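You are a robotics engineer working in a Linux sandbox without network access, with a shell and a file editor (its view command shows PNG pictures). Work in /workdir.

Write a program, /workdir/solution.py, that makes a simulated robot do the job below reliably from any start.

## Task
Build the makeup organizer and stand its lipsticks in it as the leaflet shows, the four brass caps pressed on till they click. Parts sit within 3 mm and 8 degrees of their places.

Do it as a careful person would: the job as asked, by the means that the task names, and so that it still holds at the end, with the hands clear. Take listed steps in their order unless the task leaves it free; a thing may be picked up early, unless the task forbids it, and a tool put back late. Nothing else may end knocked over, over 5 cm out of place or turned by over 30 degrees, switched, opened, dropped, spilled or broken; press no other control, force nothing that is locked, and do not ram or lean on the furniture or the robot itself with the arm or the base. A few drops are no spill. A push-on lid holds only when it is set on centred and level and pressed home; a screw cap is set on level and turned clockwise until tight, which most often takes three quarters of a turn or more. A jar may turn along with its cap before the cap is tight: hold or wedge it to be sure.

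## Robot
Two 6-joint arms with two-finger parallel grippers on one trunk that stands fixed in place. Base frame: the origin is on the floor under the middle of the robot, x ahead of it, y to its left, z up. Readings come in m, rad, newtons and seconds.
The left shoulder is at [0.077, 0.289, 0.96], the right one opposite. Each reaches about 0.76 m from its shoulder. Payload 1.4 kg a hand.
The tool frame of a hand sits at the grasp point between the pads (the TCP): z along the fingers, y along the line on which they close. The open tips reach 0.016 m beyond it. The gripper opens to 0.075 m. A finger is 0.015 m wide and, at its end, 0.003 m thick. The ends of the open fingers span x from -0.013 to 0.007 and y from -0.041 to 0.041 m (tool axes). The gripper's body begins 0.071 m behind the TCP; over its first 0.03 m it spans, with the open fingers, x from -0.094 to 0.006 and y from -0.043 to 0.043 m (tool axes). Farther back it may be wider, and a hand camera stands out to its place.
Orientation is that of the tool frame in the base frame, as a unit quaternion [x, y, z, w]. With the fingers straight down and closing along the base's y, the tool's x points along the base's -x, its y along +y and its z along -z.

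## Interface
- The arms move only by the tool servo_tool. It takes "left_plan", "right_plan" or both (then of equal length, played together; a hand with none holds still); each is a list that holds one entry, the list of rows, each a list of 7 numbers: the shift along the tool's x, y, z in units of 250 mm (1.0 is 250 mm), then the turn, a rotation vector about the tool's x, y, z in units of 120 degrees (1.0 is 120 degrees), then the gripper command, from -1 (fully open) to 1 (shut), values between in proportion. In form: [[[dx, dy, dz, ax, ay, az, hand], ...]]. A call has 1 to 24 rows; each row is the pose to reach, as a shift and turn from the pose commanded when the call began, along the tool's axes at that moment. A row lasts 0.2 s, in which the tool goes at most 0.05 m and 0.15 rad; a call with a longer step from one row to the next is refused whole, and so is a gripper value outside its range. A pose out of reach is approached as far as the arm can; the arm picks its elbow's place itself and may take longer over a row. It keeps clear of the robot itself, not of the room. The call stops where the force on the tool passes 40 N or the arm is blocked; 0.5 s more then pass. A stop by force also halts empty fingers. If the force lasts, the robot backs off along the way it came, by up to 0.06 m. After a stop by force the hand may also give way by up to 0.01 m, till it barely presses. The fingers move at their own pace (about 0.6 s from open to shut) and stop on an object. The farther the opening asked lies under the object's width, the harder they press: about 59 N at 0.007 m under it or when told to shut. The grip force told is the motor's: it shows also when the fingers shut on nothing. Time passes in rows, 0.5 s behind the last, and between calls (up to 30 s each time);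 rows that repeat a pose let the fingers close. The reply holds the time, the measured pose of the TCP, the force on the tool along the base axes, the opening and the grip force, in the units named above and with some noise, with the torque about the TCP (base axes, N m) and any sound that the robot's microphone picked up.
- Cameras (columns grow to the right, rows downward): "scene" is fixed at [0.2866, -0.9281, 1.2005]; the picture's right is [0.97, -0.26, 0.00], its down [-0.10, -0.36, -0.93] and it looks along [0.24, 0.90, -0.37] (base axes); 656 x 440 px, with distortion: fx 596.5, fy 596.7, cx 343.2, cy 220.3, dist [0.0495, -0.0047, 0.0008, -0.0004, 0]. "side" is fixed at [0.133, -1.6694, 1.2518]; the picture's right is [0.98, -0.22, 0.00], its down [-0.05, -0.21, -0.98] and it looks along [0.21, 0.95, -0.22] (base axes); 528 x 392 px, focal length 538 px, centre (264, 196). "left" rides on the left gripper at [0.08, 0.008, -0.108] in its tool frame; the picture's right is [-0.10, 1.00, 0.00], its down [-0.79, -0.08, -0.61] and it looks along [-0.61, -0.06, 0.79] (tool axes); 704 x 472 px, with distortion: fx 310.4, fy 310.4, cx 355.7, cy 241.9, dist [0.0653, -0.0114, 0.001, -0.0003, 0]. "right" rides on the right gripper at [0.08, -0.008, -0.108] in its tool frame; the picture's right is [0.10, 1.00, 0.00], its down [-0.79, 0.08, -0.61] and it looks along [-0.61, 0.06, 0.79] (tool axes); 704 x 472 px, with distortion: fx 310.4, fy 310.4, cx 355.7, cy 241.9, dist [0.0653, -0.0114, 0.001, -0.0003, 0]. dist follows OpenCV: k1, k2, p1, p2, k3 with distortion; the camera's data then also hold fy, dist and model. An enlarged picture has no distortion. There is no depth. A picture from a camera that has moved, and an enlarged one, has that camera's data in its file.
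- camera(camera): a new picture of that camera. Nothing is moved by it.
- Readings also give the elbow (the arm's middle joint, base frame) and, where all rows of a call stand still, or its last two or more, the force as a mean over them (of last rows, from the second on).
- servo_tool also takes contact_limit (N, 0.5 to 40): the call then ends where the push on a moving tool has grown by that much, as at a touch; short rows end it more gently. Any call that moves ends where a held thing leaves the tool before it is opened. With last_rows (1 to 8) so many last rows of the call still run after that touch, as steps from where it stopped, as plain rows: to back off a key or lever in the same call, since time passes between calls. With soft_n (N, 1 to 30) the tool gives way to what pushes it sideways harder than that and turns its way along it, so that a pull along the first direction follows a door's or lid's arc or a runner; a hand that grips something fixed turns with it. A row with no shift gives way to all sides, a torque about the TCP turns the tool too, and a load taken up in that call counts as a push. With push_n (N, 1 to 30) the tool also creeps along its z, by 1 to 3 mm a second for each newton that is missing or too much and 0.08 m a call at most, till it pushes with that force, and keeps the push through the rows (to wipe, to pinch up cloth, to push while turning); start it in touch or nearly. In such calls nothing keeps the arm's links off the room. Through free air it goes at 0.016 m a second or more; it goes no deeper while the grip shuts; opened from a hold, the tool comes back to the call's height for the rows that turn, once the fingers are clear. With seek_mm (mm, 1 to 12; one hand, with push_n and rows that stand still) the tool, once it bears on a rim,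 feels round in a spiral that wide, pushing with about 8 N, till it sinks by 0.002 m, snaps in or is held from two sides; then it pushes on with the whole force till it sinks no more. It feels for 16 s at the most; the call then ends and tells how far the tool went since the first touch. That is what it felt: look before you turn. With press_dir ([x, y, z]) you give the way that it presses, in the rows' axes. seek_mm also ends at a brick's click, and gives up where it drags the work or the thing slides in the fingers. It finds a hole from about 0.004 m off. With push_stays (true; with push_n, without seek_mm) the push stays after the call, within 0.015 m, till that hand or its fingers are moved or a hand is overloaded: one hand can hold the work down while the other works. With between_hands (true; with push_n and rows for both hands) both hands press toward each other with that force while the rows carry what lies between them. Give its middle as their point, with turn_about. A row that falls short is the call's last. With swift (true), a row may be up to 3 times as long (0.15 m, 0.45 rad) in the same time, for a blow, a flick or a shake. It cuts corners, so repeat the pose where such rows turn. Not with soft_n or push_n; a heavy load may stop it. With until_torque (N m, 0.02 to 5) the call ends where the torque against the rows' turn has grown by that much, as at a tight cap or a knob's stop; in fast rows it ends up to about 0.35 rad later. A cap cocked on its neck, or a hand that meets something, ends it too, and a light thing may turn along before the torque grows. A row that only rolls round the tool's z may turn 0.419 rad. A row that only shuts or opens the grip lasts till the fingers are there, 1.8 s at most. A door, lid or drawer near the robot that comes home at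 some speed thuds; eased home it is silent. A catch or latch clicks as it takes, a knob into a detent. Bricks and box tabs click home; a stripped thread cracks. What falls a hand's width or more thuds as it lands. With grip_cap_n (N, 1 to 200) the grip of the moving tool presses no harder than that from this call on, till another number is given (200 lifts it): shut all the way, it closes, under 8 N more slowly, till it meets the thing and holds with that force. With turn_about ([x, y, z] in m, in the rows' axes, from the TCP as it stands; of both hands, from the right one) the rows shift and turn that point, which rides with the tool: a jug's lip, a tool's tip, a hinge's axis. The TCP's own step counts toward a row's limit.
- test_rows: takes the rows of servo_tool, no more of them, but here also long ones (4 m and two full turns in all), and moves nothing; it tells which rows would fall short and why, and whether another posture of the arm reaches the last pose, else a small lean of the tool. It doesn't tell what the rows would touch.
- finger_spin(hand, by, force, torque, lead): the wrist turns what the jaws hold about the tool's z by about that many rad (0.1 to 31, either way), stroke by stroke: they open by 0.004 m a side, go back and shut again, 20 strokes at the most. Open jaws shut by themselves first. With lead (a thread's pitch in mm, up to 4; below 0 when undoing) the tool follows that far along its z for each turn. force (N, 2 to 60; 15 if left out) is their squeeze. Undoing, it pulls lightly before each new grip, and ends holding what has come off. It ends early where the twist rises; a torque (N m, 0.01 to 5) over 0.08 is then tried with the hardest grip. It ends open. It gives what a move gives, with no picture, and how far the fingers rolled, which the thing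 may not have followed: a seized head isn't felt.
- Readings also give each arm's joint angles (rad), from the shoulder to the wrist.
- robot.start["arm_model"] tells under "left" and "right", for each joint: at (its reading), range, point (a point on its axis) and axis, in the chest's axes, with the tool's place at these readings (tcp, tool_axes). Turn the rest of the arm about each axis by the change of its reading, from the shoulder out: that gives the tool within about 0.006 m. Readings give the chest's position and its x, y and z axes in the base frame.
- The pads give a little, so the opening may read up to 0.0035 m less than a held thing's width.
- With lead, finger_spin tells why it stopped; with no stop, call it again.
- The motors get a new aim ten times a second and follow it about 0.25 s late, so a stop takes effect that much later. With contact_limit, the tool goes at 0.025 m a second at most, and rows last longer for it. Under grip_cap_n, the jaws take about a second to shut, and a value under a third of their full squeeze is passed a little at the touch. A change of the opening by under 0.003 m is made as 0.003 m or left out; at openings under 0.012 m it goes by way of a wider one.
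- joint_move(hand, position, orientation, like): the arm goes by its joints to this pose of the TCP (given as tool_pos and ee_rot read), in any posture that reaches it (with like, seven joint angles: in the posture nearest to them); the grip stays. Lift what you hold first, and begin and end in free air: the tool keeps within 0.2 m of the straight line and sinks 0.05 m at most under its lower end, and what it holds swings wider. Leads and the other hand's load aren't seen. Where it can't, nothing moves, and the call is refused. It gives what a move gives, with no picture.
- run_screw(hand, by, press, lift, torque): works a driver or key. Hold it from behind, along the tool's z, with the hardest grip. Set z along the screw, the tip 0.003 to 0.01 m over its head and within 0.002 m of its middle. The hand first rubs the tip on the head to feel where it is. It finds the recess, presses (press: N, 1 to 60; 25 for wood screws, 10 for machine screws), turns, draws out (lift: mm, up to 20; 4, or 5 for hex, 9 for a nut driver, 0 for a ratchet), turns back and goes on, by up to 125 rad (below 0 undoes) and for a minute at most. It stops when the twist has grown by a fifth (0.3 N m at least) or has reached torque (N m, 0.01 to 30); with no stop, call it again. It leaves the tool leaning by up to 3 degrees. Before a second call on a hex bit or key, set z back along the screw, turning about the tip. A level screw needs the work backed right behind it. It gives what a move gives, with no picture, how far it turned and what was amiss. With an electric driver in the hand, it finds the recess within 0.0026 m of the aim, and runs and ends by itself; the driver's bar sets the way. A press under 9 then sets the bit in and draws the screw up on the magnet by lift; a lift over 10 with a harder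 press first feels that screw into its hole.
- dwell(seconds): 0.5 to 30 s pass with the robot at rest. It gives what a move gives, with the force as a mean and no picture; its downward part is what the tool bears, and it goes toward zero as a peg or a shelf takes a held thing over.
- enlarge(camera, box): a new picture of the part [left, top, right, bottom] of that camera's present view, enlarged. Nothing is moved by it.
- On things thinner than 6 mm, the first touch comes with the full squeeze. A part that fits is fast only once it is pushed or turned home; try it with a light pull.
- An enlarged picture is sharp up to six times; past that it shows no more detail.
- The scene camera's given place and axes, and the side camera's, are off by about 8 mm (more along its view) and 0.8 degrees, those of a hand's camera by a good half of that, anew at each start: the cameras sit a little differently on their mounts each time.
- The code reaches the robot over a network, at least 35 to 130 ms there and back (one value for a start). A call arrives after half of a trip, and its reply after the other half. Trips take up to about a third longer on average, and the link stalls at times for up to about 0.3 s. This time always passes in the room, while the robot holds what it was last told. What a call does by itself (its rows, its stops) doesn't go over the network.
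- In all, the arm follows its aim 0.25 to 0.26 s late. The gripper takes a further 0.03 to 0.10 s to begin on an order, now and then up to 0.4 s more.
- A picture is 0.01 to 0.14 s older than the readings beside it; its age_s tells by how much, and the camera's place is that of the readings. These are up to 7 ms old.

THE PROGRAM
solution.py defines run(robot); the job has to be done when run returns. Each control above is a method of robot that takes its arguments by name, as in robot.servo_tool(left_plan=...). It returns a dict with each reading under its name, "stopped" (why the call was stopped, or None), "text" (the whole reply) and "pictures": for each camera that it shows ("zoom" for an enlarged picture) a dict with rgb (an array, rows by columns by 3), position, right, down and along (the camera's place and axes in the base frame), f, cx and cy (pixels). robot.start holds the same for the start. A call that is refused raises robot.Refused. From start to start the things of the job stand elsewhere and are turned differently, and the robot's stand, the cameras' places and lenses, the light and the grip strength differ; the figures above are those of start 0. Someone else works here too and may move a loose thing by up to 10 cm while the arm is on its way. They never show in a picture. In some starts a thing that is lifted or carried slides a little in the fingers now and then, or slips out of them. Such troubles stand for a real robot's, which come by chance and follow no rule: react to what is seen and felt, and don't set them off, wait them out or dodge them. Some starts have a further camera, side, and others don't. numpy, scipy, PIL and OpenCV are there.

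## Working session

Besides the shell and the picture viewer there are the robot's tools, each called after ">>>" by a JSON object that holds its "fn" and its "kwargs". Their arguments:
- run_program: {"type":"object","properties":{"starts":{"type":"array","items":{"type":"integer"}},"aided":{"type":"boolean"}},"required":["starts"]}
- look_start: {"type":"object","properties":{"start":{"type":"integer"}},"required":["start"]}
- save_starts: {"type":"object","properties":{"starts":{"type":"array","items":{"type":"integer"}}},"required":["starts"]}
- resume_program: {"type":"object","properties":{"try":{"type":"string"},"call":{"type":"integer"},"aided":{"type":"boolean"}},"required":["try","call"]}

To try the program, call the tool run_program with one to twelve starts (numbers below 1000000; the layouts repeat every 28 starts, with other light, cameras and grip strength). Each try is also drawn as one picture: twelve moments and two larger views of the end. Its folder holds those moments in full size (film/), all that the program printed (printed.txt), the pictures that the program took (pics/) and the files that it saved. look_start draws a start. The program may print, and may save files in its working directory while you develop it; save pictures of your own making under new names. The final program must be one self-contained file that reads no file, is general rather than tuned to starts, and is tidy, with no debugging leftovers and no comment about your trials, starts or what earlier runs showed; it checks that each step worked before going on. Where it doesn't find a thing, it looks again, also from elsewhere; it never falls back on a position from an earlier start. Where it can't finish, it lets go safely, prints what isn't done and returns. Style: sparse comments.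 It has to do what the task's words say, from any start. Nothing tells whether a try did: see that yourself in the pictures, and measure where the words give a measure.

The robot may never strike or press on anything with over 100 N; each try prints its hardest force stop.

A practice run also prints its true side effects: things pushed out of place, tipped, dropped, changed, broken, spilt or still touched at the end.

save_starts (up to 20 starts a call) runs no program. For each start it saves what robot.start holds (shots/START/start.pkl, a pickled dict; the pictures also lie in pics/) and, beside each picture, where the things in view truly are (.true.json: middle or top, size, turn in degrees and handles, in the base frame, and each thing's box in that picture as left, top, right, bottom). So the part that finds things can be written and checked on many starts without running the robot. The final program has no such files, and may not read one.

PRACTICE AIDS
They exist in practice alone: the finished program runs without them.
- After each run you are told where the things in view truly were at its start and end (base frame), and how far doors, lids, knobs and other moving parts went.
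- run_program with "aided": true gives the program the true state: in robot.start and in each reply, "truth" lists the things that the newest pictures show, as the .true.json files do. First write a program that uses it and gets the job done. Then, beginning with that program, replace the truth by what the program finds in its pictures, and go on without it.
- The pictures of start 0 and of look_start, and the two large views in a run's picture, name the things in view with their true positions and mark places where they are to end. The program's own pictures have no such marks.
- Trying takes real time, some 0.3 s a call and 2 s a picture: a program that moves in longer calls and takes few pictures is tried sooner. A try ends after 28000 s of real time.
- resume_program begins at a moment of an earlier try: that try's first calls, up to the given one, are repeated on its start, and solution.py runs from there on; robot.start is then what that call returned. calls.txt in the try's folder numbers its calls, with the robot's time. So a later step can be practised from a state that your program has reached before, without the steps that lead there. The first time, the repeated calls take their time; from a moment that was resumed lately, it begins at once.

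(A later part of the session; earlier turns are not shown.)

```bash
cd /workdir; cat dev/src/c_vision.py
```

```text
# ---------------------------------------------------------------- pictures

class View:
    """An undistorted picture, with its colours taken relative to the table's."""

    def __init__(self, picture, camera):
        self.camera, self.f, self.c = camera, picture['f'], np.array([picture['cx'], picture['cy']]) - .5
        image = picture['rgb'].astype(np.float32)
        self.h, self.w = image.shape[:2]
        self.valid = np.ones((self.h, self.w), np.uint8)
        if 'dist' in picture:
            given, plain = (np.array([[self.f, 0, self.c[0]], [0, fy, self.c[1]], [0, 0, 1]]) for fy in (picture['fy'], self.f))
            x, y = cv2.initUndistortRectifyMap(given, np.array(picture['dist'], float), None, plain, (self.w, self.h), cv2.CV_32FC1)
            image = cv2.remap(image, x, y, cv2.INTER_CUBIC, borderMode=cv2.BORDER_REPLICATE).clip(0, 255)
            self.valid &= (x > 0) & (y > 0) & (x < self.w - 1) & (y < self.h - 1)
        self.valid = cv2.erode(self.valid, np.ones((7, 7), np.uint8), borderValue=0)
        self.image, self.maps = cv2.GaussianBlur(image, (0, 0), .7), {}

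    def project(self, C):
        return self.f * C[..., :2] / np.maximum(C[..., 2:], MM) + self.c

    def at(self, chart, u):
        """The chart's values at the pixels u; zero outside the picture."""
        x, y = np.moveaxis(np.rint(u).clip(-1, 2000).astype(int), -1, 0)
        inside = (x >= 0) & (y >= 0) & (x < self.w) & (y < self.h)
        values = chart[y * inside, x * inside]
        values[~inside] = 0
        return values

    def ground(self, u, height):
        """Where the rays of the pixels u meet a level plane."""
        T = self.camera.pose()
        rays = np.c_[(u - self.c) / self.f, np.ones(len(u))] @ T[:3, :3].T
        return T[:3, 3] + rays * ((height - T[2, 3]) / np.minimum(rays[:, 2:], -.05))

    def like(self, colour):
        if 'hue' not in self.maps:
            r, g, b = cv2.split(np.log((self.image + 8) / (self.camera.table_colour + 8)).astype(np.float32))
            self.maps['hue'] = r - g, b - g, (r + g + b) / 3
        if colour not in self.maps:
            (r, b, light), (r0, b0, sr, sb, low, high) = self.maps['hue'], COLOURS[colour]
            d = ((r - r0) / sr) ** 2 + ((b - b0) / sb) ** 2 + (np.maximum(np.maximum(low - light, light - high), 0) / .08) ** 2
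            self.maps[colour] = 1 / (1 + (d / 5) ** 3)
            if colour == 'paper':
                ink = (cv2.morphologyEx(light, cv2.MORPH_BLACKHAT, np.ones((9, 9))) > .09) * (cv2.blur(self.maps[colour], (15, 15)) > .3)
                disc = cv2.getStructuringElement(cv2.MORPH_ELLIPSE, (41, 41))
                self.maps[colour] = cv2.blur(cv2.morphologyEx(ink.astype(np.float32), cv2.MORPH_CLOSE, disc), (5, 5))
        return self.maps[colour]

    def response(self, colour, blur):
        """Blurred maps of edge direction (as doubled angle) and of the way out of a colour."""
        if 'edges' not in self.maps:
            gx, gy = (cv2.Sobel(np.log(self.image + 25), cv2.CV_32F, *d) / 8 for d in ((1, 0), (0, 1)))
            xx, xy, yy = (cv2.transform(a * b, np.ones((1, 3))) for a, b in ((gx, gx), (gx, gy), (gy, gy)))
            scale = np.clip((np.sqrt(xx + yy) - .012) / .05, 0, 1) * self.valid / (xx + yy + 1e-9) / 4
            self.maps['edges'] = [(xx - yy) * scale, 2 * xy * scale]
        if (colour, blur) not in self.maps:
            way_out = [cv2.Sobel(self.like(colour), cv2.CV_32F, *d) / -8 for d in ((1, 0), (0, 1))]
            self.maps[colour, blur] = cv2.GaussianBlur(cv2.merge(self.maps['edges'] + way_out), (0, 0), blur).astype(np.float16)
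        return self.maps[colour, blur]

    def match(self, u, normal, rim, colours, sigma):
        """Offset along the normal and weight of the likeliest edge near each pixel."""
        reach = int(3 * sigma + 2)
        offsets = np.arange(-reach - 2, reach + 3)
        line = (u[:, None] + offsets[:, None] * normal[:, None]).astype(np.float32)
        along = (normal[:, None, ::-1] * [-1.5, 1.5]).astype(np.float32)
        profile = sum(cv2.remap(self.image, line + k * along, None, cv2.INTER_LINEAR, borderMode=cv2.BORDER_REPLICATE)
                      for k in (-1, 0, 1)) / 3
        slope = np.linalg.norm(profile[:, 2:] - profile[:, :-2], axis=2)
        a, b, c = slope[:, :-2], slope[:, 1:-1], slope[:, 2:]
        peak = (b > a) & (b >= c)
        offsets = offsets[2:-2] + peak * .5 * (a - c) / np.minimum(a - 2 * b + c, -1e-6)
        strength = peak * b / (np.linalg.norm(profile[:, 2:-2], axis=2) + 40)
        weight = np.clip((strength - .02) / .06, 0, 1) * (1 + np.minimum(strength, .3)) / 1.2
        for colour in set(colours[rim]):
            own = rim & (colours == colour)
            inside = cv2.remap(self.like(NAMES[colour]), line[own], None, cv2.INTER_LINEAR)
            weight[own] *= .25 + .75 * np.maximum(inside[:, :-4], inside[:, 1:-3])
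        weight *= np.exp(-.5 * (offsets / sigma) ** 2)
        best = np.arange(len(u)), weight.argmax(1)
        return offsets[best], np.minimum(weight[best], 1)

    def cover(self, items, grow):
        """Mask of the pixels that the given shapes take up."""
        mask, back = np.zeros((self.h, self.w), np.uint8), inv(self.camera.pose())
        for shape, T in items:
            for corners in shape.solids():
                C = apply(back @ T, corners)
                if C[:, 2].min() > .01:
                    cv2.fillConvexPoly(mask, cv2.convexHull(self.project(C).astype(np.int32)), 1)
        return cv2.dilate(mask, np.ones((2 * grow + 1,) * 2, np.uint8))


# ---------------------------------------------------------------- the estimate of where everything is

class Frame:
    """A pose relative to a parent frame, with six error terms in the filter."""

    def __init__(self, belief, parent=None, T=I4, sigma=0.):
        self.belief, self.parent, self.index, self.joint = belief, parent, len(belief.T), I4
        self.dims = slice(6 * self.index, 6 * self.index + 6)
        belief.T, belief.P = np.concatenate([belief.T, [T]]), np.pad(belief.P, (0, 6))
        self.blur(sigma)

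    @property
    def local(self):
        return self.belief.T[self.index]

    def pose(self):
        return (self.parent.pose() if self.parent else I4) @ self.local @ self.joint

    def jacobian(self):
        """How the error terms move this frame, as a twist in the world."""
        J = self.parent.jacobian() if self.parent else np.zeros((6, len(self.belief.P)))
        J[:, self.dims] = adjoint(self.pose() @ inv(self.joint))
        return J

    def relative(self, other):
        """Pose in another frame (None: the world) and its Jacobian, as a twist in this frame."""
        T = self.pose()
        J = self.jacobian() - (other.jacobian() if other else 0)
        return (inv(other.pose()) if other else I4) @ T, adjoint(inv(T)) @ J

    def blur(self, sigma, axes=I4):
        """Adds doubt: mm and degrees along the given axes of this frame."""
        A = adjoint(axes) * (np.broadcast_to(sigma, 6) * np.repeat([MM, DEG], 3))
        self.belief.P[self.dims, self.dims] += A @ A.T

    def put(self, parent, T, sigma, axes=I4):
        """Forgets the past: the frame is at T in the parent."""
        self.parent, self.belief.T[self.index] = parent, T
        self.belief.P[self.dims] = self.belief.P[:, self.dims] = 0
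        self.blur(sigma, axes)

    def shift(self, T):
        """Moves the frame by T in its own axes."""
        A, P = adjoint(inv(T)), self.belief.P
        P[self.dims] = A @ P[self.dims]
        P[:, self.dims] = P[:, self.dims] @ A.T
        self.belief.T[self.index] = self.local @ T

    def attach(self, parent):
        """Changes the parent and keeps what is known of the pose."""
        T, J = self.relative(parent)
        P = self.belief.P
        P[self.dims] = J @ P
        P[:, self.dims] = P @ J.T
        self.parent, self.belief.T[self.index] = parent, T

    def spread(self, other, axes=I4):
        """Standard deviations (mm, degrees) of the pose relative to another frame."""
        J = adjoint(inv(axes)) @ self.relative(other)[1]
        return np.sqrt(np.diag(J @ self.belief.P @ J.T)) / np.repeat([MM, DEG], 3)


class Belief:
    def __init__(self):
        self.T, self.P = np.zeros((0, 4, 4)), np.zeros((0, 0))

    def save(self):
        return self.T.copy(), self.P.copy()

    def restore(self, saved):
        self.T, self.P = saved[0].copy(), saved[1].copy()

    def observe(self, H, error, sigma):
        PH = self.P @ H.T
        gain = PH @ np.linalg.inv(H @ PH + np.diag(np.square(sigma)))
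        self.T = self.T @ step((gain @ error).reshape(-1, 6))
        self.P -= gain @ PH.T
        self.P = (self.P + self.P.T) / 2


class Fit:
    """Fits the edges of some bodies to a picture and updates the belief if they match."""

    def __init__(self, view, bodies, blockers):
        self.view, self.bodies, self.blockers, self.belief = view, bodies, blockers, view.camera.belief
        self.quality, self.evidence, self.count = 0., 0., 0

    def sample(self):
        view, rows = self.view, []
        eye, back = view.camera.pose()[:3, 3], inv(view.camera.pose())
        others, balls = self.blockers()
        for k, body in enumerate(self.bodies):
            T = body.pose()
            E = body.shape.outline(apply(inv(T), eye))
            C = apply(back @ T, E[:, :3])
            u = view.project(C)
            keep = (C[:, 2] > .02) & (view.at(view.valid, u) > 0) & (np.linalg.norm(np.cross(unit(C), E[:, 3:6] @ (back @ T)[:3, :3].T), axis=1) > .25)
            cell = np.round(u[keep] / 4) @ [1, 1e3] + E[keep, 9] * 1e6
            E = E[keep][np.sort(np.unique(cell, return_index=True)[1])]
            E = E[thin(len(E), 700)]
            E = E[~body.shape.hides(apply(inv(T), eye), E[:, :3])]
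            E = E[~hidden(eye, apply(T, E[:, :3]), [o for o in others if o[0] is not body], balls)]
            rows.append(np.c_[E, np.full(len(E), k)])
        E = np.vstack(rows)
        self.E, self.owner, self.colours = E, E[:, 11].astype(int), E[:, 10].astype(int)
        self.rim, self.count = E[:, 6:9].any(1), len(E)
        self.edge = np.unique(E[:, 9] + 1000 * E[:, 11], return_inverse=True)[1]

    def linearise(self):
        """Pixels and normals of the samples, and how the bodies' twists move the pixels."""
        view, E = self.view, self.E
        X, H = zip(*(body.relative(view.camera) for body in self.bodies))
        X = np.array(X)[self.owner]
        R = X[:, :3, :3]
        C = np.einsum('nij,nj->ni', R, E[:, :3]) + X[:, :3, 3]
        D = (R[:, :2] - C[:, :2, None] / C[:, 2:, None] * R[:, 2:]) * (view.f / C[:, 2:, None])
        normal = unit(np.einsum('nij,nj->ni', D, E[:, 3:6]))[:, ::-1] * [1, -1]
        normal[np.einsum('nij,nj,ni->n', D, E[:, 6:9], normal) < 0] *= -1
        full = np.zeros((len(E), 2, len(self.bodies), 6))
        full[np.arange(len(E)), :, self.owner] = np.concatenate([D, np.cross(E[:, None, :3], D)], 2)
        self.u, self.normal, self.depth = view.project(C), normal, C[:, 2]
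        return full.reshape(len(E), 2, -1), np.vstack(H)

    def search(self, reach):
        """Draws poses from the belief, keeps the best and narrows in; gives the error terms of the winner."""
        D, H = self.linearise()
        value, vector = np.linalg.eigh(H @ self.belief.P @ H.T)
        value, vector = value[value > 1e-11], vector[:, value > 1e-11]
        pick = thin(self.count, 160)
        D, u, n = D[pick] @ (vector * np.sqrt(value)), self.u[pick], self.normal[pick]
        _, pixels, axes = np.linalg.svd(np.einsum('nik,ni->nk', D, n) / np.sqrt(len(u)), full_matrices=False)
        if pixels[0] < 1.2:
            return np.zeros(len(H.T))
        axes, pixels = axes[:8] * np.minimum(1, reach / (pixels[:8, None] + 1e-9)), np.minimum(pixels[:8], reach)
        D = D @ axes.T
        signs = np.c_[n[:, 0] ** 2 - n[:, 1] ** 2, 2 * n[:, 0] * n[:, 1], n * self.rim[pick, None]].astype(np.float32)
        best, width = np.zeros((1, len(pixels))), np.full(len(pixels), 1.3)
        for blur in [b for b in (12, 6, 3) if b < pixels[0] / 2] + [1.5]:
            Z = np.vstack([best, best[np.arange(900) % len(best)] + RANDOM.normal(size=(900, len(pixels))) * width])
            at = u + np.tensordot(Z, D, (1, 2))
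            score = 0
            for colour in set(self.colours[pick]):
                own = self.colours[pick] == colour
                score = score + np.einsum('hnk,nk->h', self.view.at(self.view.response(NAMES[colour], blur), at[:, own]), signs[own])
            score = score * 2.5 * blur / len(u) - .004 * (Z ** 2).sum(1)
            best, width = Z[np.argsort(-score)[:10]], np.minimum(.7, .8 * blur / (pixels + 1e-9))
        return self.belief.P @ H.T @ (vector / np.sqrt(value)) @ (best[0] @ axes)

    def run(self, least=.45, reach=60):
        """True if the bodies were found, False if not, None if too little of them can show."""
        belief = self.belief
        start = belief.T
        self.sample()
        if self.count < 14:
            return None
        delta = self.search(reach)
        for k, sigma in enumerate((3, 2.5, 2, 1.5, 1.2, 1, 1)):
            belief.T = start @ step(delta.reshape(-1, 6))
            if k in (0, 3):
                self.sample()
                if self.count < 14:
                    belief.T = start
                    return None
            D, H = self.linearise()
            scale = self.view.f * MM / self.depth
            offset, weight = self.view.match(self.u, self.normal, self.rim, self.colours, sigma * max(1, np.median(scale) / 5))
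            # The samples of one edge share the error of the model.
            shared = np.bincount(self.edge, weight)[self.edge] / 2 * (.25 ** 2 + (.1 * scale) ** 2)
            J = np.einsum('nik,ni->nk', D, self.normal)
            JW = J.T * (weight / (shared + .5 ** 2))
            A, PH = JW @ J, belief.P @ H.T
            gain = PH @ np.linalg.inv(np.eye(len(A)) + A @ H @ PH)
            delta = gain @ (JW @ offset + A @ H @ delta)
        sums = [np.bincount(self.owner, x, len(self.bodies)) for x in (weight * (.3 + self.rim), .3 + self.rim)]
        self.quality, self.qualities, self.amounts = sums[0].sum() / sums[1].sum(), sums[0] / (sums[1] + 1e-9), sums[1]
        self.evidence = (weight - .35).sum()
        if self.quality < least:
            belief.T = start
            return False
        belief.T = start @ step(delta.reshape(-1, 6))
        belief.P = belief.P - gain @ A @ PH.T
        belief.P = (belief.P + belief.P.T) / 2
        return True


def hidden(eye, X, others, balls):
    """Which points lie behind the other things (owner, shape, pose, margin) or the arms' balls."""
    rays, lengths = unit(X - eye), np.linalg.norm(X - eye, axis=1)

    def passes(centres, radii):
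        along = rays @ (centres - eye).T
        return (((centres - eye) ** 2).sum(1) - along ** 2 < radii ** 2) & (along > 0) & (along - radii < lengths[:, None])

    hit = passes(balls[np.linalg.norm(balls - eye, axis=1) > BALL.radius], BALL.radius).any(1)
    near = passes(np.reshape([apply(T, s.centre) for _, s, T, _ in others], (-1, 3)), np.array([s.radius + m for _, s, _, m in others]))
    for (_, shape, T, margin), maybe in zip(others, near.T):
        maybe = maybe & ~hit
        if maybe.any():
            hit[maybe] = shape.hides(apply(inv(T), eye), apply(inv(T), X[maybe]), margin)
    return hit
```

```bash
cd /workdir; cat dev/src/d_arm.py
```

```text
# ---------------------------------------------------------------- the arms

LOW = np.array([-2.583, -1.536, .035, -1.536, .035, -2.059])
HIGH = np.array([3.019, 2.059, 3.054, 1.536, 3.107, 2.059])
ZERO = np.array([0, 0, 90, 90, 90, 0]) * DEG
UPPER_ARM, FOREARM, FOREARM_BEND = .264, np.hypot(.245, .06), np.arctan2(.06, .245)
STIFFNESS = np.array([80, 80, 80, 10, 10, 10])
FRICTION = np.array([6, 13.8, 8.8, 5.4, 7, 6]) * MM
BACKLASH = np.array([2.1, .6, 0, 0, .7, .6]) * MM
FINGERS_DOWN = np.diag([-1., 1, -1, 1])
OPEN = .075
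LOOSE = (8, 8, 0, 0, 0, 8), I4


def tool_pose(p, yaw, tilt):
    """Fingers down, then tilted toward the direction yaw (degrees)."""
    return pose(p) @ spin(np.multiply(yaw, DEG)) @ turn(np.multiply.outer(tilt, -EY * DEG)) @ FINGERS_DOWN


def between(A, B, shares):
    d = twist(inv(A) @ B)
    return A @ pose(np.outer(shares, d[:3])) @ turn(np.outer(shares, d[3:]))


def hand(T, gap):
    return [(FINGERS[k], T @ pose(np.multiply.outer(gap * k / 2, EY))) for k in (1, -1)] + [(PALM, T)]


def picture_pose(picture):
    u, _, vt = np.linalg.svd(np.column_stack([picture[k] for k in ('right', 'down', 'along')]))
    return pose(picture['position'], u @ vt)


class Camera(Frame):
    def __init__(self, belief, parent, T, sigma, name, picture):
        super().__init__(belief, parent, T, sigma)
        self.name, self.plain, self.samples, self.table_colour = name, View(picture, self), [], np.array([95., 115, 140])


class Body(Frame):
    def __init__(self, belief, name, shape, parent=None, T=I4):
        super().__init__(belief, parent, T)
        self.name, self.shape, self.known = name, shape, False
        self.sense, self.credit, self.play = 0, 0, LOOSE


class Arm:
    """Kinematics with the estimated errors, and moves that allow for the joints' friction and softness."""

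    def __init__(self, scene, name):
        self.scene, self.name, self.side = scene, name, 1 if name == 'left' else -1
        belief, start, s = scene.belief, scene.robot.start, self.side
        self.axes = np.array([[0, 0, -s], EY, EY, EY, [s, 0, 0], [0, 0, s]], float)
        self.nominal = np.array([mm(60, 300 * s, 960), mm(20, 0, 0), mm(0, 0, 264), mm(245, 0, 60), mm(0, 0, -74), I4,
                                 mm(-44, 0, -166.3) @ FINGERS_DOWN])
        self.shoulder, self.links = self.nominal[0, :3, 3], []
        for T, axis, shift, lean, offset in zip(self.nominal, [*self.axes, EZ], ((12, 8, 5), 3, 4, 4, 3, 3, 4),
                                                (.8, .3, .4, .4, .4, .4, .4), (.8, .8, .8, 2.4, 2.4, 2.4, 0)):
            self.links.append(Frame(belief, self.links[-1] if self.links else None, T,
                                    np.r_[np.broadcast_to(shift, 3), np.hypot(lean, offset * axis)]))
        self.tool = self.links[-1]
        model = start['arm_model'][name]
        chest = pose(start['chest position'], np.transpose(start['chest axes']))
        mount = inv(chest @ pose(model['tcp'], np.transpose(model['tool_axes']))) @ picture_pose(start['pictures'][name])
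        self.mount = pose(mount[:3, 3], Rotation.from_matrix(mount[:3, :3]).as_matrix())
        self.camera = Camera(belief, self.tool, self.mount, [3.5, 3.5, 7, .5, .5, .5], name, start['pictures'][name])
        self.fingers, self.aligned = Body(belief, 'fingers', FINGER_EDGES, self.tool), 0
        self.fingers.blur([.4, .4, .4, 1, 1, 1])
        self.reading, self.slack, self.way, self.bias = None, np.zeros(6), np.zeros(6), np.zeros(6)
        self.command, self.lost, self.squeeze, self.opening = None, True, 200, OPEN
        self.held, self.weight, self.sag = None, 0., np.zeros(6)
        self.read(start)

    def chain(self, q, links=None):
        """Poses after each joint, and of the tool."""
        links = [link.local for link in self.links] if links is None else links
        joints, poses = turn((q - ZERO)[..., None] * self.axes), [I4]
        for j in range(6):
            poses.append(poses[-1] @ links[j] @ joints[..., j, :, :])
        return poses[1:] + [poses[-1] @ links[6]]

    def ideal_ik(self, T):
        x, z = T[..., :3, 0], T[..., :3, 2]
        wrist = T[..., :3, 3] - .1663 * z - .044 * x - self.shoulder
        bearing = np.arctan2(wrist[..., 1], wrist[..., 0])
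        out = unit(wrist * [1, 1, 0])
        across = out[..., [1, 0, 2]] * [-1, 1, 1]
        pitch = np.arctan2((z * out).sum(-1), -z[..., 2])
        u = (wrist * out).sum(-1) - .02 - .074 * np.sin(pitch)
        v = wrist[..., 2] + .074 * np.cos(pitch)
        span = np.hypot(u, v)
        d = span.clip(.05, .511)
        q2 = np.arctan2(u, v) - np.arccos((d * d + UPPER_ARM ** 2 - FOREARM ** 2) / (2 * d * UPPER_ARM))
        q3 = np.arccos((d * d - UPPER_ARM ** 2 - FOREARM ** 2) / (2 * UPPER_ARM * FOREARM)) + FOREARM_BEND
        n = out * np.cos(pitch)[..., None] + EZ * np.sin(pitch)[..., None]
        roll = np.arctan2((np.cross(n, x) * z).sum(-1), -(n * x).sum(-1))
        swing = np.arcsin((z * across).sum(-1).clip(-1, 1))
        q = np.stack([-self.side * bearing, q2, q3, np.pi - pitch - q2 - q3, np.pi / 2 + self.side * swing,
                      self.side * roll], -1)
        limits = np.minimum(q - LOW, HIGH - q) - [0, .05, .05, .05, .3, .05]
        return q, np.minimum(limits.min(-1), np.minimum(6 * (.505 - span), 3 * (span - .19)))

    def solve(self, T, rounds=4):
        """Joint angles that truly bring the tool to T, and the room left to the limits (negative: out of reach)."""
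        q, room = self.ideal_ik(self.nominal[0] @ inv(self.links[0].local) @ T)
        for _ in range(rounds):
            q, room = self.ideal_ik(self.chain(q, self.nominal)[6] @ inv(self.chain(q)[6]) @ T)
        return q, room

    def motion(self, q, point, links=None):
        """How each joint moves a point of the tool and turns the tool: (..., 6 joints, 6)."""
        P = self.chain(q, links)
        axes = np.stack([T[..., :3, :3] @ axis for T, axis in zip(P, self.axes)], -2)
        levers = np.stack([apply(P[6], point) - T[..., :3, 3] for T in P[:6]], -2)
        return np.concatenate([np.cross(axes, levers), axes], -1)

    def read(self, reply):
        """Merges the fine reading of the position with the coarse ones of the angles."""
        q = np.array(reply[self.name + '_joint angles'])[[0, 1, 3, 4, 5, 6]]
        T, trust = self.chain(q, self.nominal)[6], np.repeat([12, 1], 3)
        turned = Rotation.from_quat(reply[self.name + '_ee_rot']) * Rotation.from_matrix(T[:3, :3].T)
        error = np.r_[reply[self.name + '_tool_pos'] - T[:3, 3], turned.as_rotvec()] * trust
        J = self.motion(q, np.zeros(3), self.nominal) * trust
        self.note(q + np.linalg.solve(J @ J.T + np.eye(6), J @ error))
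        self.gap = reply[self.name + '_finger_gap']

    def note(self, reading):
        change = reading - (reading if self.reading is None else self.reading)
        self.slack = np.clip(self.slack + change, -BACKLASH, BACKLASH)
        self.reading, self.q = reading, reading - self.slack
        for link, axis, angle, moved in zip(self.links, self.axes, self.q - ZERO, abs(change)):
            link.joint = turn(axis * angle)
            link.blur(np.r_[0, 0, 0, axis * np.sqrt(.07 ** 2 * moved + .03 ** 2 * min(moved / .01, 1))])
        self.tool.blur(np.repeat([.8, .1], 3) * np.sqrt(np.linalg.norm(change)))

    def balls(self, q):
        """Centres of the balls that enclose the arm."""
        P = self.chain(q)
        p = [T[..., :3, 3] for T in P]
        bend = apply(P[2], np.array([.06, 0, .06]))
        return np.array([p[1] + (p[2] - p[1]) * s for s in np.linspace(.2, 1, 5)]
                        + [bend + (p[3] - bend) * s for s in np.linspace(0, 1, 5)]
                        + [p[4], apply(P[3], np.array([.055, 0, -.074])), apply(P[6], np.array([-.044, 0, -.125]))])

    def solids(self, q, gap, load=None):
        T = self.chain(q)[6]
        return hand(T, gap) + [(BALL, pose(c)) for c in self.balls(q)[2:]] + ([(load.shape, T @ load.local)] if load else [])

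    def give(self, q, force, point):
        """How far the joints yield when the tool exerts a force at one of its points."""
        return self.motion(q, point)[..., :3] @ force / STIFFNESS

    def send(self, commands, **options):
        poses, last = [], self.chain(self.command, self.nominal)[6]
        for T in self.chain(commands, self.nominal)[6]:
            d = twist(inv(last) @ T)
            n = int(max(np.linalg.norm(d[:3]) / .049, np.linalg.norm(d[3:]) / .147)) + 1
            poses.extend(between(last, T, np.arange(1, n + 1) / n))
            last = T
        last, self.command = self.chain(self.command, self.nominal)[6], commands[-1]
        for k in range(0, len(poses), 24):
            rows = twist(inv(last) @ np.array(poses[k:k + 24])) / np.repeat([.25, 120 * DEG], 3)
            rows = np.c_[rows, np.full(len(rows), 1 - 2 * self.opening / OPEN)]
            reply = self.scene.call('servo_tool', **{self.name + '_plan': [rows.round(7).tolist()]}, **options)
            last = poses[k:k + 24][-1]
            if reply['stopped'] or 'out of reach' in reply['text']:
                self.command, self.lost, self.sag = self.reading, True, np.zeros(6)
                raise Stopped(f'the {self.name} arm was stopped: {reply["stopped"] or "out of reach"}')
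        return reply

    def take_command(self):
        """After a stop the commanded pose is unknown; this sets it anew."""
        T = self.chain(self.reading + self.sag, self.nominal)[6]
        try:
            self.scene.call('joint_move', hand=self.name, position=T[:3, 3].tolist(),
                            orientation=Rotation.from_matrix(T[:3, :3]).as_quat().tolist())
            self.lost = False
        except self.scene.robot.Refused:
            pass
        self.command, self.bias = self.ideal_ik(T)[0], np.zeros(6)

    def play(self, path, push=None, point=np.zeros(3), rest=2, free=True):
        """Runs through the joint angles, one set a row. In free air the lag that is left is learnt."""
        path = np.array(path)
        sag = np.zeros_like(path)
        if self.held:
            sag += self.give(path, EZ * self.weight, apply(self.held.local, self.held.shape.centre))
        if push is not None:
            sag += self.give(path, push, point)
        share = np.minimum(np.arange(1, len(path) + 1) / min(len(path), 6), 1)[:, None]
        sag += (1 - share) * (self.sag - sag[0])
        q, lag, travel, commands = self.q, self.command - self.q - self.sag, np.zeros(6), []
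        for target, yielded in zip(path, sag):
            moves = abs(target - q) > .4 * MM
            way = np.where(moves, np.sign(target - q), self.way)
            travel = travel * (way == self.way) + abs(target - q) * moves
            self.way, q = way, np.where(moves, target, q)
            lag = np.where(moves, self.bias + way * FRICTION, lag)
            commands.append(q + lag + yielded)
        before, self.sag = self.q, sag[-1]
        reply = self.send(np.array(commands + commands[-1:] * rest))
        self.slack = np.where(travel > 10 * MM, self.way * BACKLASH, self.slack)
        self.q = self.reading - self.slack
        if free:
            news = (self.command - self.q - self.sag - self.way * FRICTION - self.bias).clip(-3 * MM, 3 * MM)
            moved = (travel > 10 * MM) | ((self.q - before) * self.way > .7 * MM)
            stuck = ~moved & (travel > 0)
            self.bias = self.bias + np.where(moved, .2 * news, stuck * .5 * self.way * np.minimum(travel, 2 * MM))
        return reply

    def glide(self, via, pace=1., **options):
        """Moves through the given joint angles, slowing toward the end."""
        via = np.array([self.q, *via])
        fine = np.vstack([np.linspace(a, b, 8, endpoint=False) for a, b in zip(via, via[1:])] + [via[-1:]])
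        T = self.chain(fine)[6]
        d = twist(inv(T[:-1]) @ T[1:])
        rows = np.r_[0, np.cumsum(np.maximum(np.linalg.norm(d[:, :3], axis=1) / .04, np.linalg.norm(d[:, 3:], axis=1) / .125))]
        share = np.linspace(0, 1, int(rows[-1] / pace * 1.15) + 3)[1:]
        share = np.interp(share, [0, .75, 1], [0, .85, 1])
        return self.play(np.column_stack([np.interp(share * rows[-1], rows, x) for x in fine.T]), **options)

    def line(self, *targets, pace=.4, strict=True, **options):
        """Moves the tool straight through the targets; unless strict, as near to them as the arm can."""
        corners = [self.tool.pose(), *targets]
        q, room = self.solve(np.concatenate([between(a, b, np.arange(1, 7) / 6) for a, b in zip(corners, corners[1:])]))
        if strict and room.min() < -.035:
            raise Trouble(f'out of the {self.name} arm\'s reach')
        return self.glide(q.clip(LOW + .02, HIGH - .02), pace, **options)

    def rise(self, height):
        self.line(lifted(self.tool.pose(), height), pace=.25, strict=False)

    def settle(self, T, point, tolerance, tries=3):
        """Nudges the tool till a point of it is within the tolerance of where the pose T has it."""
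        for k in range(tries + 1):
            now = self.tool.pose()
            miss = np.linalg.norm(np.r_[apply(now, point) - apply(T, point), twist(inv(now) @ T)[3:] * .03])
            if miss < tolerance or k == tries:
                return miss
            self.play([self.solve(T)[0]])

    def relax(self):
        """Takes the push off whatever the tool touches."""
        start, self.way, self.sag = self.command, np.zeros(6), np.zeros(6)
        self.send(start + np.minimum(np.arange(1, 5) / 3, 1)[:, None] * (self.q + self.bias - start))

    def grip(self, opening, squeeze=None):
        self.opening = float(np.clip(opening, 0, OPEN))
        options = {} if squeeze in (None, self.squeeze) else {'grip_cap_n': squeeze}
        self.squeeze = squeeze or self.squeeze
        return self.send(self.command[None], **options)
```

```bash
cd /workdir; cat dev/src/e_scene.py
```

```text
# ---------------------------------------------------------------- the table and what is on it

ON_TABLE = np.array([1, 1, 0, 0, 0, 1])
IN_SLOT = (.4, 1, .2, .3, 1, .4)
LEANING = turn(EX * -30 * DEG)
HALF_TURNS = {BASE: spin(np.pi), DECK: spin(np.pi), DRAWER: mm(0, 15.2, 0) @ spin(np.pi)}
KNOB = np.array([[0, -58, 23], [4, -58, 23], [-4, -58, 23], [0, -58, 27]]) * MM
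CELL = 5 * MM
GRID = np.stack(np.meshgrid(np.arange(.1, 1.05, CELL), np.arange(-1, 1, CELL), TABLE), -1)[:, :, 0]


def cells(P):
    return np.rint((P[..., :2] - GRID[0, 0, :2]) / CELL).clip(0, np.array(GRID.shape[1::-1]) - 1).astype(np.int32)


class Scene:
    def __init__(self, robot):
        self.robot, self.belief, self.arms, self.bodies = robot, Belief(), [], []
        self.arms = [Arm(self, name) for name in ('left', 'right')]
        self.fixed = [Camera(self.belief, None, picture_pose(picture), [10, 10, 18, .9, .9, .9], name, picture)
                      for name, picture in robot.start['pictures'].items() if name in ('scene', 'side')]
        self.base, self.deck = self.add('base', BASE), self.add('deck', DECK)
        self.drawers = [self.add('drawer', DRAWER) for _ in range(2)]
        self.leaflet = self.add('leaflet', LEAFLET)
        self.racks = [self.add('wall rack', WALL_RACK), self.add('mirror rack', MIRROR_RACK)]
        self.walls = [self.add('wall', WALL, self.racks[0], x) for x in (0, 45, 90)]
        self.shorts = [self.add('short divider', SHORT, self.racks[0], x) for x in (130, 170)]
        self.long, self.mirror = self.add('long divider', LONG, self.racks[1], 0), self.add('mirror', MIRROR, self.racks[1], 40)
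        self.cup = self.add('cup', CUP)
        self.lipsticks = [self.add(shape.colour + ' lipstick', shape) for shape in LIPSTICKS]
        self.caps = [self.add('cap', CAP) for _ in range(4)]
        self.bare, self.glimpses, self.seen, self.sounds = np.zeros(GRID.shape[:2], np.uint8), [], [], ''

    def add(self, name, shape, rack=None, x=0):
        body = Body(self.belief, name, shape)
        if rack:
            across = spin(-90 * DEG * (shape.high[0] > shape.high[1]))
            body.put(rack, mm(x, 0, 5) @ across, IN_SLOT, inv(across) @ mm(0, 0, 5))
            body.play = (1, 3, .3, .5, 5, 1), inv(across)
        self.bodies.append(body)
        return body

    def family(self, body):
        return [body] + [b for child in self.bodies if child.parent is body for b in self.family(child)]

    def call(self, name, **arguments):
        reply = getattr(self.robot, name)(**arguments)
        self.sounds += str(reply.get('heard', ''))
        if 'left_tool_pos' in reply:
            for arm in self.arms:
                arm.read(reply)
        return reply

    def shoot(self, camera, points=None):
        """A picture; enlarged about the points, if any."""
        if points is None:
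            picture = self.call('camera', camera=camera.name)['pictures'][camera.name]
        else:
            plain = camera.plain
            u, size = plain.project(apply(inv(camera.pose()), points)), np.array([plain.w, plain.h])
            half = size / 2 * np.clip(((np.ptp(u, axis=0) + 30) / size).max(), .3 if camera.parent else .18, 1)
            middle = ((u.max(0) + u.min(0)) / 2).clip(half, size - half)
            box = np.r_[middle - half, middle + half].round().astype(int).tolist()
            picture = self.call('enlarge', camera=camera.name, box=box)['pictures']['zoom']
        for arm in self.arms:
            if arm.camera is camera:
                arm.note(arm.ideal_ik(picture_pose(picture) @ inv(arm.mount))[0])
        view = View(picture, camera)
        if len(camera.samples) < 4 and points is None:
            grid = np.stack(np.meshgrid(np.linspace(.36, .74, 30), np.linspace(-.5, .6, 60), TABLE), -1).reshape(-1, 3)
            grid = grid[~hidden(camera.pose()[:3, 3], grid, *self.blockers())]
            rgb = view.at(view.image * view.valid[..., None], view.project(apply(inv(camera.pose()), grid)))
            camera.samples.append(rgb[rgb.min(1) > 10])
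            rgb = np.vstack(camera.samples)
            if len(rgb) > 30:
                blue = rgb[:, 2] / rgb[:, 0]
                camera.table_colour = np.median(rgb[blue > .93 * np.percentile(blue, 75)], axis=0)
        return view

    def blockers(self):
        others = [(b, b.shape, b.pose(), .7 * MM) for b in self.bodies if b.known] + [(None, PEDESTAL, I4, 5 * MM)]
        for arm in self.arms:
            others += [(arm.fingers, shape, T, MM) for shape, T in hand(arm.tool.pose(), arm.gap)]
        return others, np.vstack([arm.balls(arm.q) for arm in self.arms])

    def open_pixels(self, view):
        """Mask of the pixels that nothing known accounts for."""
        others, balls = self.blockers()
        eye = view.camera.pose()[:3, 3]
        arms = [(BALL, pose(b)) for b in balls if np.linalg.norm(b - eye) > .2]
        return view.valid > view.cover([(shape, T) for _, shape, T, _ in others] + arms, 4)

    def guesses(self, view, body, free, rest):
        """Poses on the table at which the body and what it carries would fill a patch of their colours."""
        family, back = self.family(body), inv(view.camera.pose())
        places = [rest @ inv(body.pose()) @ b.pose() for b in family]
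        inner = [apply(T, b.shape.inner[:12 + 48 // len(family)]) for b, T in zip(family, places)]
        hull = np.vstack([apply(T, b.shape.bulk) for b, T in zip(family, places)])
        hull = hull[ConvexHull(hull).vertices]
        hull, centre, size = hull[thin(len(hull), 24)], np.vstack(inner).mean(0), np.linalg.norm(np.vstack(inner).std(0))
        likes = [view.like(b.shape.colour) * free for b in family]
        fills = [(like - .8 * view.like('table') - .3) * free for like in likes]
        around = np.max(likes, axis=0) / min(len(family), 2) + (1 - view.like('table')) * free * (.8 if body.shape is CAP else .1)
        turns = rest is not I4 or len(body.shape.boxes) > 0
        count, Z = 6000 // len(family) if turns else 600, np.zeros((0, 3))
        for like, points in zip(likes, inner):
            u = np.argwhere(cv2.blur(like, (3, 3)) > .6)[:, ::-1]
            if len(u):
                yaw = RANDOM.uniform(-np.pi, np.pi, count) * turns
                point = points[RANDOM.integers(len(points), size=count)]
                P = view.ground(u[RANDOM.integers(len(u), size=count)], TABLE + point[:, 2:])
                Z = np.r_[Z, np.c_[(P - np.einsum('nij,nj->ni', spin(yaw)[:, :3, :3], point - centre))[:, :2], yaw]]
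        rose = spin(np.arange(16) * 22.5 * DEG)[:, :2, 0]

        def placed(Z):
            return pose(np.c_[Z[:, :2], np.full(len(Z), TABLE)]) @ spin(Z[:, 2]) @ pose(-centre * [1, 1, 0])

        def best(Z, margin, most):
            Z = Z[(Z[:, 0] > .2) & (Z[:, 0] < .9) & (abs(Z[:, 1]) < .85)]
            T, kept = back @ placed(Z), []
            rim = view.project(apply(T, hull))
            rim = np.take_along_axis(rim, (rim @ rose.T).argmax(1)[..., None], 1)
            rim = np.concatenate([rim + margin * rose, (rim + np.roll(rim, 1, 1)) / 2 + margin * unit(rose + np.roll(rose, 1, 0))], 1)
            values = np.hstack([view.at(fill, view.project(apply(T, points))) for fill, points in zip(fills, inner)])
            score = values.mean(1) / np.maximum((values != 0).mean(1), .6) / .7 - view.at(around, rim).mean(1)
            while len(kept) < most and score.max(initial=0) > .05:
                z = Z[score.argmax()]
                kept.append([*z, score.max()])
                score[(np.linalg.norm(Z[:, :2] - z[:2], axis=1) < size) & (abs(wrap(Z[:, 2] - z[2])) < 40 * DEG)] = -9
            return np.reshape(kept, (-1, 4))

        Z = best(Z, 5, 10)
        for share in (.2, .1, .04):
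            noise = RANDOM.normal(size=(120, 1, 3)) * share * [size, size, turns] * (np.arange(120) > 0)[:, None, None]
            Z = best((Z[:, :3] + noise).reshape(-1, 3), 3, 8)
        return [(z[3], T @ rest) for z, T in zip(Z, placed(Z)) if z[3] > max(.3, .7 * Z[0, 3])]

    def find(self, view, body, rests=(I4,)):
        """Looks for a body anywhere on the table."""
        family = self.family(body)
        before, saved, results = (body.parent, body.known), self.belief.save(), []
        for b in family:
            b.known = False
        free = self.open_pixels(view)
        guesses = [(*guess, rest) for rest in rests for guess in self.guesses(view, body, free, rest)]
        for b in family:
            b.known = True
        for score, T, rest in sorted(guesses, key=lambda g: -g[0])[:4]:
            self.belief.restore(saved)
            body.put(None, T, [100, 100, .2, .1, .1, 60 * bool(len(body.shape.boxes))], inv(rest))
            fit = Fit(view, family, self.blockers)
            found = fit.run(.58, 8) and fit.evidence > min(body.shape.radius * (700 if len(body.shape.boxes) else 400) + 2, 45)
            log('   guess', body.name, round(score, 2), T[:2, 3], round(heading(T) / DEG), found, round(fit.quality, 2), fit.count, round(fit.evidence))
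            if found:
                results.append((fit.evidence * score, self.belief.save()))
        self.belief.restore(max(results, key=lambda r: r[0])[1] if results else saved)
        if results:
            body.sense, body.credit = 0, 1
            self.check_sense(view, body)
        else:
            body.parent = before[0]
            for b in family:
                b.known = before[1]
        return bool(results)

    def check_sense(self, view, body):
        """Weighs a body's pose against the one turned half round, which looks much the same."""
        if body.shape not in HALF_TURNS or body.sense > 60:
            return
        saved, evidence = self.belief.save(), []
        for T in (I4, HALF_TURNS[body.shape]):
            body.shift(T)
            body.blur(ON_TABLE)
            fit = Fit(view, [body], self.blockers)
            fit.run()
            knob = view.project(apply(inv(view.camera.pose()) @ body.pose(), KNOB))
            shows = body.shape is DRAWER and ~body.shape.hides(apply(inv(body.pose()), view.camera.pose()[:3, 3]), KNOB - EY * 4 * MM)
            evidence.append(fit.evidence + 10 * (view.at((view.like('gold') - .4 * view.like('pink') - .4 * view.like('table')) * view.valid, knob) * shows).sum())
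            self.belief.restore(saved)
        body.sense += evidence[0] - evidence[1]
        log('   sense', body.name, np.round(evidence), round(body.sense))
        if body.sense < 0:
            body.shift(HALF_TURNS[body.shape])
            body.blur(ON_TABLE)
            body.sense *= -1

    def refit(self, view, body, quality):
        """Fits a body that may have moved; True if it then matches clearly better."""
        saved, results = self.belief.save(), []
        for _ in range(3):
            body.blur(*body.play)
            fit = Fit(view, [b for b in self.family(body) if b.known], self.blockers)
            if fit.run(max(.42, quality + .08)):
                results.append((fit.evidence, self.belief.save()))
            self.belief.restore(saved)
            if fit.quality > .62:
                break
        if results:
            self.belief.restore(max(results, key=lambda r: r[0])[1])
        return bool(results)

    def gone(self, view, body):
        """Whether something else shows where the body should be."""
        X = apply(body.pose(), body.shape.inner[:60])
        others, balls = self.blockers()
        X = X[~hidden(view.camera.pose()[:3, 3], X, [o for o in others if o[0] not in self.family(body)], balls)]
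        u = view.project(apply(inv(view.camera.pose()), X))
        others = ('table', 'wood', 'white') if body.shape in LIPSTICKS + [CUP] else ('table',)
        return view.at(np.max([view.like(colour) for colour in others], 0) * view.valid, u).sum() > 14 + 4 * len(others[1:])

    def look(self, camera, points=None):
        """Takes a picture and fits what is known to it. Gives the view and the bodies that were confirmed."""
        view = self.shoot(camera, points)
        self.seen = self.digest(view)
        return view, self.seen

    def digest(self, view):
        camera = view.camera
        for arm in self.arms:
            if arm.camera is camera and arm.aligned < 2 and arm.gap > .074:
                arm.aligned += bool(Fit(view, [arm.fingers], lambda: ([], np.zeros((0, 3)))).run(.6))
                log('  fingers', arm.aligned, twist(inv(arm.mount) @ camera.local) / np.repeat([MM, DEG], 3))
        C = np.array([apply(inv(camera.pose()) @ b.pose(), b.shape.centre) for b in self.bodies])
        shown = [b for b, c, u in zip(self.bodies, C, view.project(C)) if b.known and c[2] > 0 and b is not self.leaflet
                 and (abs(u - [view.w / 2, view.h / 2]) < np.array([view.w, view.h]) / 2 + b.shape.radius / c[2] * view.f).all()]
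        saved, fit = self.belief.save(), Fit(view, shown, self.blockers)
        if not shown or not fit.run(0):
            return []
        log('  look', camera.name, ' '.join('%s %.2f/%d' % (b.name[:8], q, n) for b, q, n in zip(shown, fit.qualities, fit.amounts) if n))
        quality, amount = dict(zip(shown, fit.qualities)), dict(zip(shown, fit.amounts))
        for body in shown:
            family = [b for b in self.family(body) if b in shown]
            quality[body] = max(quality[body], sum(quality[b] * amount[b] for b in family) / (sum(amount[b] for b in family) + 1e-9))
        seen = [b for b in shown if quality[b] > .5 and amount[b] > 6]
        missed = [b for b in shown if quality[b] <= .5 and amount[b] > 10]
        if missed:
            self.belief.restore(saved)
            if seen and not Fit(view, seen, self.blockers).run():
                seen = []
        for body in missed if camera.parent else ():
            if body.known and body.play and amount[body] > 16 and self.refit(view, body, quality[body]):
                seen.append(body)
                log('   refit', body.name)
            elif self.gone(view, body):
                body.credit -= body.parent is None
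                log('   missed', body.name, body.credit)
                if body.credit <= 0 and body.parent is None:
                    for b in self.family(body):
                        b.known = False
            elif quality[body] > .36 and amount[body] > 40 and Fit(view, [body], self.blockers).run(.36):
                seen.append(body)
                log('   faint', body.name)
        for body in seen:
            body.credit = min(body.credit + 1, 2)
            self.check_sense(view, body)
        for a, b in itertools.permutations(self.caps, 2):
            if a.known and b.parent is None and np.linalg.norm(a.pose()[:3, 3] - b.pose()[:3, 3]) < .011:
                b.known = False
        return seen

    def scan(self, camera):
        """Looks, and searches the picture for whatever is missing."""
        view = self.look(camera)[0]
        for body in self.bodies:
            if not body.known and body.parent is None and body is not self.leaflet:
                self.find(view, body)
        if not self.leaflet.known:
            self.glimpses.append((view, inv(camera.pose()), self.open_pixels(view) * (view.like('paper') - view.like('table') - .15)))
        if camera.parent:
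            self.bare |= view.at(view.like('table') * view.valid, view.project(apply(inv(camera.pose()), GRID))) > .6
        view.maps = {}
        return view

    def find_leaflet(self):
        """The pose at which the leaflet covers its print, and no more, in all pictures so far."""
        x, z = (a.ravel() for a in np.meshgrid(np.linspace(-.22, .22, 12), np.linspace(-.02, .3, 9)))
        points, inside = apply(LEANING, np.c_[x, 0 * x, z]), (abs(x) < .2) & (z > 0)
        points[:, 2] = points[:, 2].clip(0)
        Z = RANDOM.uniform([.55, -.35, -130 * DEG], [.92, .5, -50 * DEG], (3000, 3))
        for size in (.03, .015, .006, 0):
            T = pose(np.c_[Z[:, :2], np.full(len(Z), TABLE + .005)]) @ spin(Z[:, 2])
            score = sum(view.at(chart, view.project(apply(back @ T, points))) @ (2. * inside - 1)
                        for view, back, chart in self.glimpses)
            best = np.argsort(-score)[:12]
            Z = np.vstack([Z[best], (Z[best] + RANDOM.normal(size=(50, 12, 3)) * size * [1, 1, 4]).reshape(-1, 3)])
        log('leaflet', Z[0], score.max())
        # The outline then settles on the edges between the sheet and whatever is not white.
        Z, points = Z[:1], apply(LEANING, np.c_[x, 0 * x, z].clip([-.2, 0, 0], [.2, 0, .3])[~inside])
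        outward = apply(LEANING, np.c_[np.sign(x) * (abs(x) > .2), 0 * x, -1. * (z < 0)][~inside])
        for size in (.03, .02, .01, .005, .003):
            Z = np.vstack([Z, (Z + RANDOM.normal(size=(600 // len(Z), len(Z), 3)) * size * [.5, 1, 3]).reshape(-1, 3)])
            T = pose(np.c_[Z[:, :2], np.full(len(Z), TABLE + .005)]) @ spin(Z[:, 2])
            score = sum(np.sign(d) * view.at(view.image[..., 0] * (chart != 0), view.project(apply(back @ T, points - outward * d))).sum(1)
                        for view, back, chart in self.glimpses for d in (-.012, -.005, .005, .012))
            Z = Z[np.argsort(-score)[:10]]
        self.leaflet.put(None, T[score.argmax()] @ LEANING, 0)
        self.leaflet.known, self.glimpses = True, []
        log('leaflet', Z[0], score.max())

    def table_mask(self):
        count, labels, sizes, _ = cv2.connectedComponentsWithStats(cv2.morphologyEx(self.bare, cv2.MORPH_OPEN, np.ones((5, 5))))
        mask = np.zeros_like(self.bare)
        if count > 1:
            inside = np.argwhere(labels == 1 + sizes[1:, cv2.CC_STAT_AREA].argmax())[:, ::-1]
            cv2.fillConvexPoly(mask, cv2.convexHull(inside.astype(np.int32)), 1)
        return cv2.erode(mask, np.ones((7, 7))) > 0
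```

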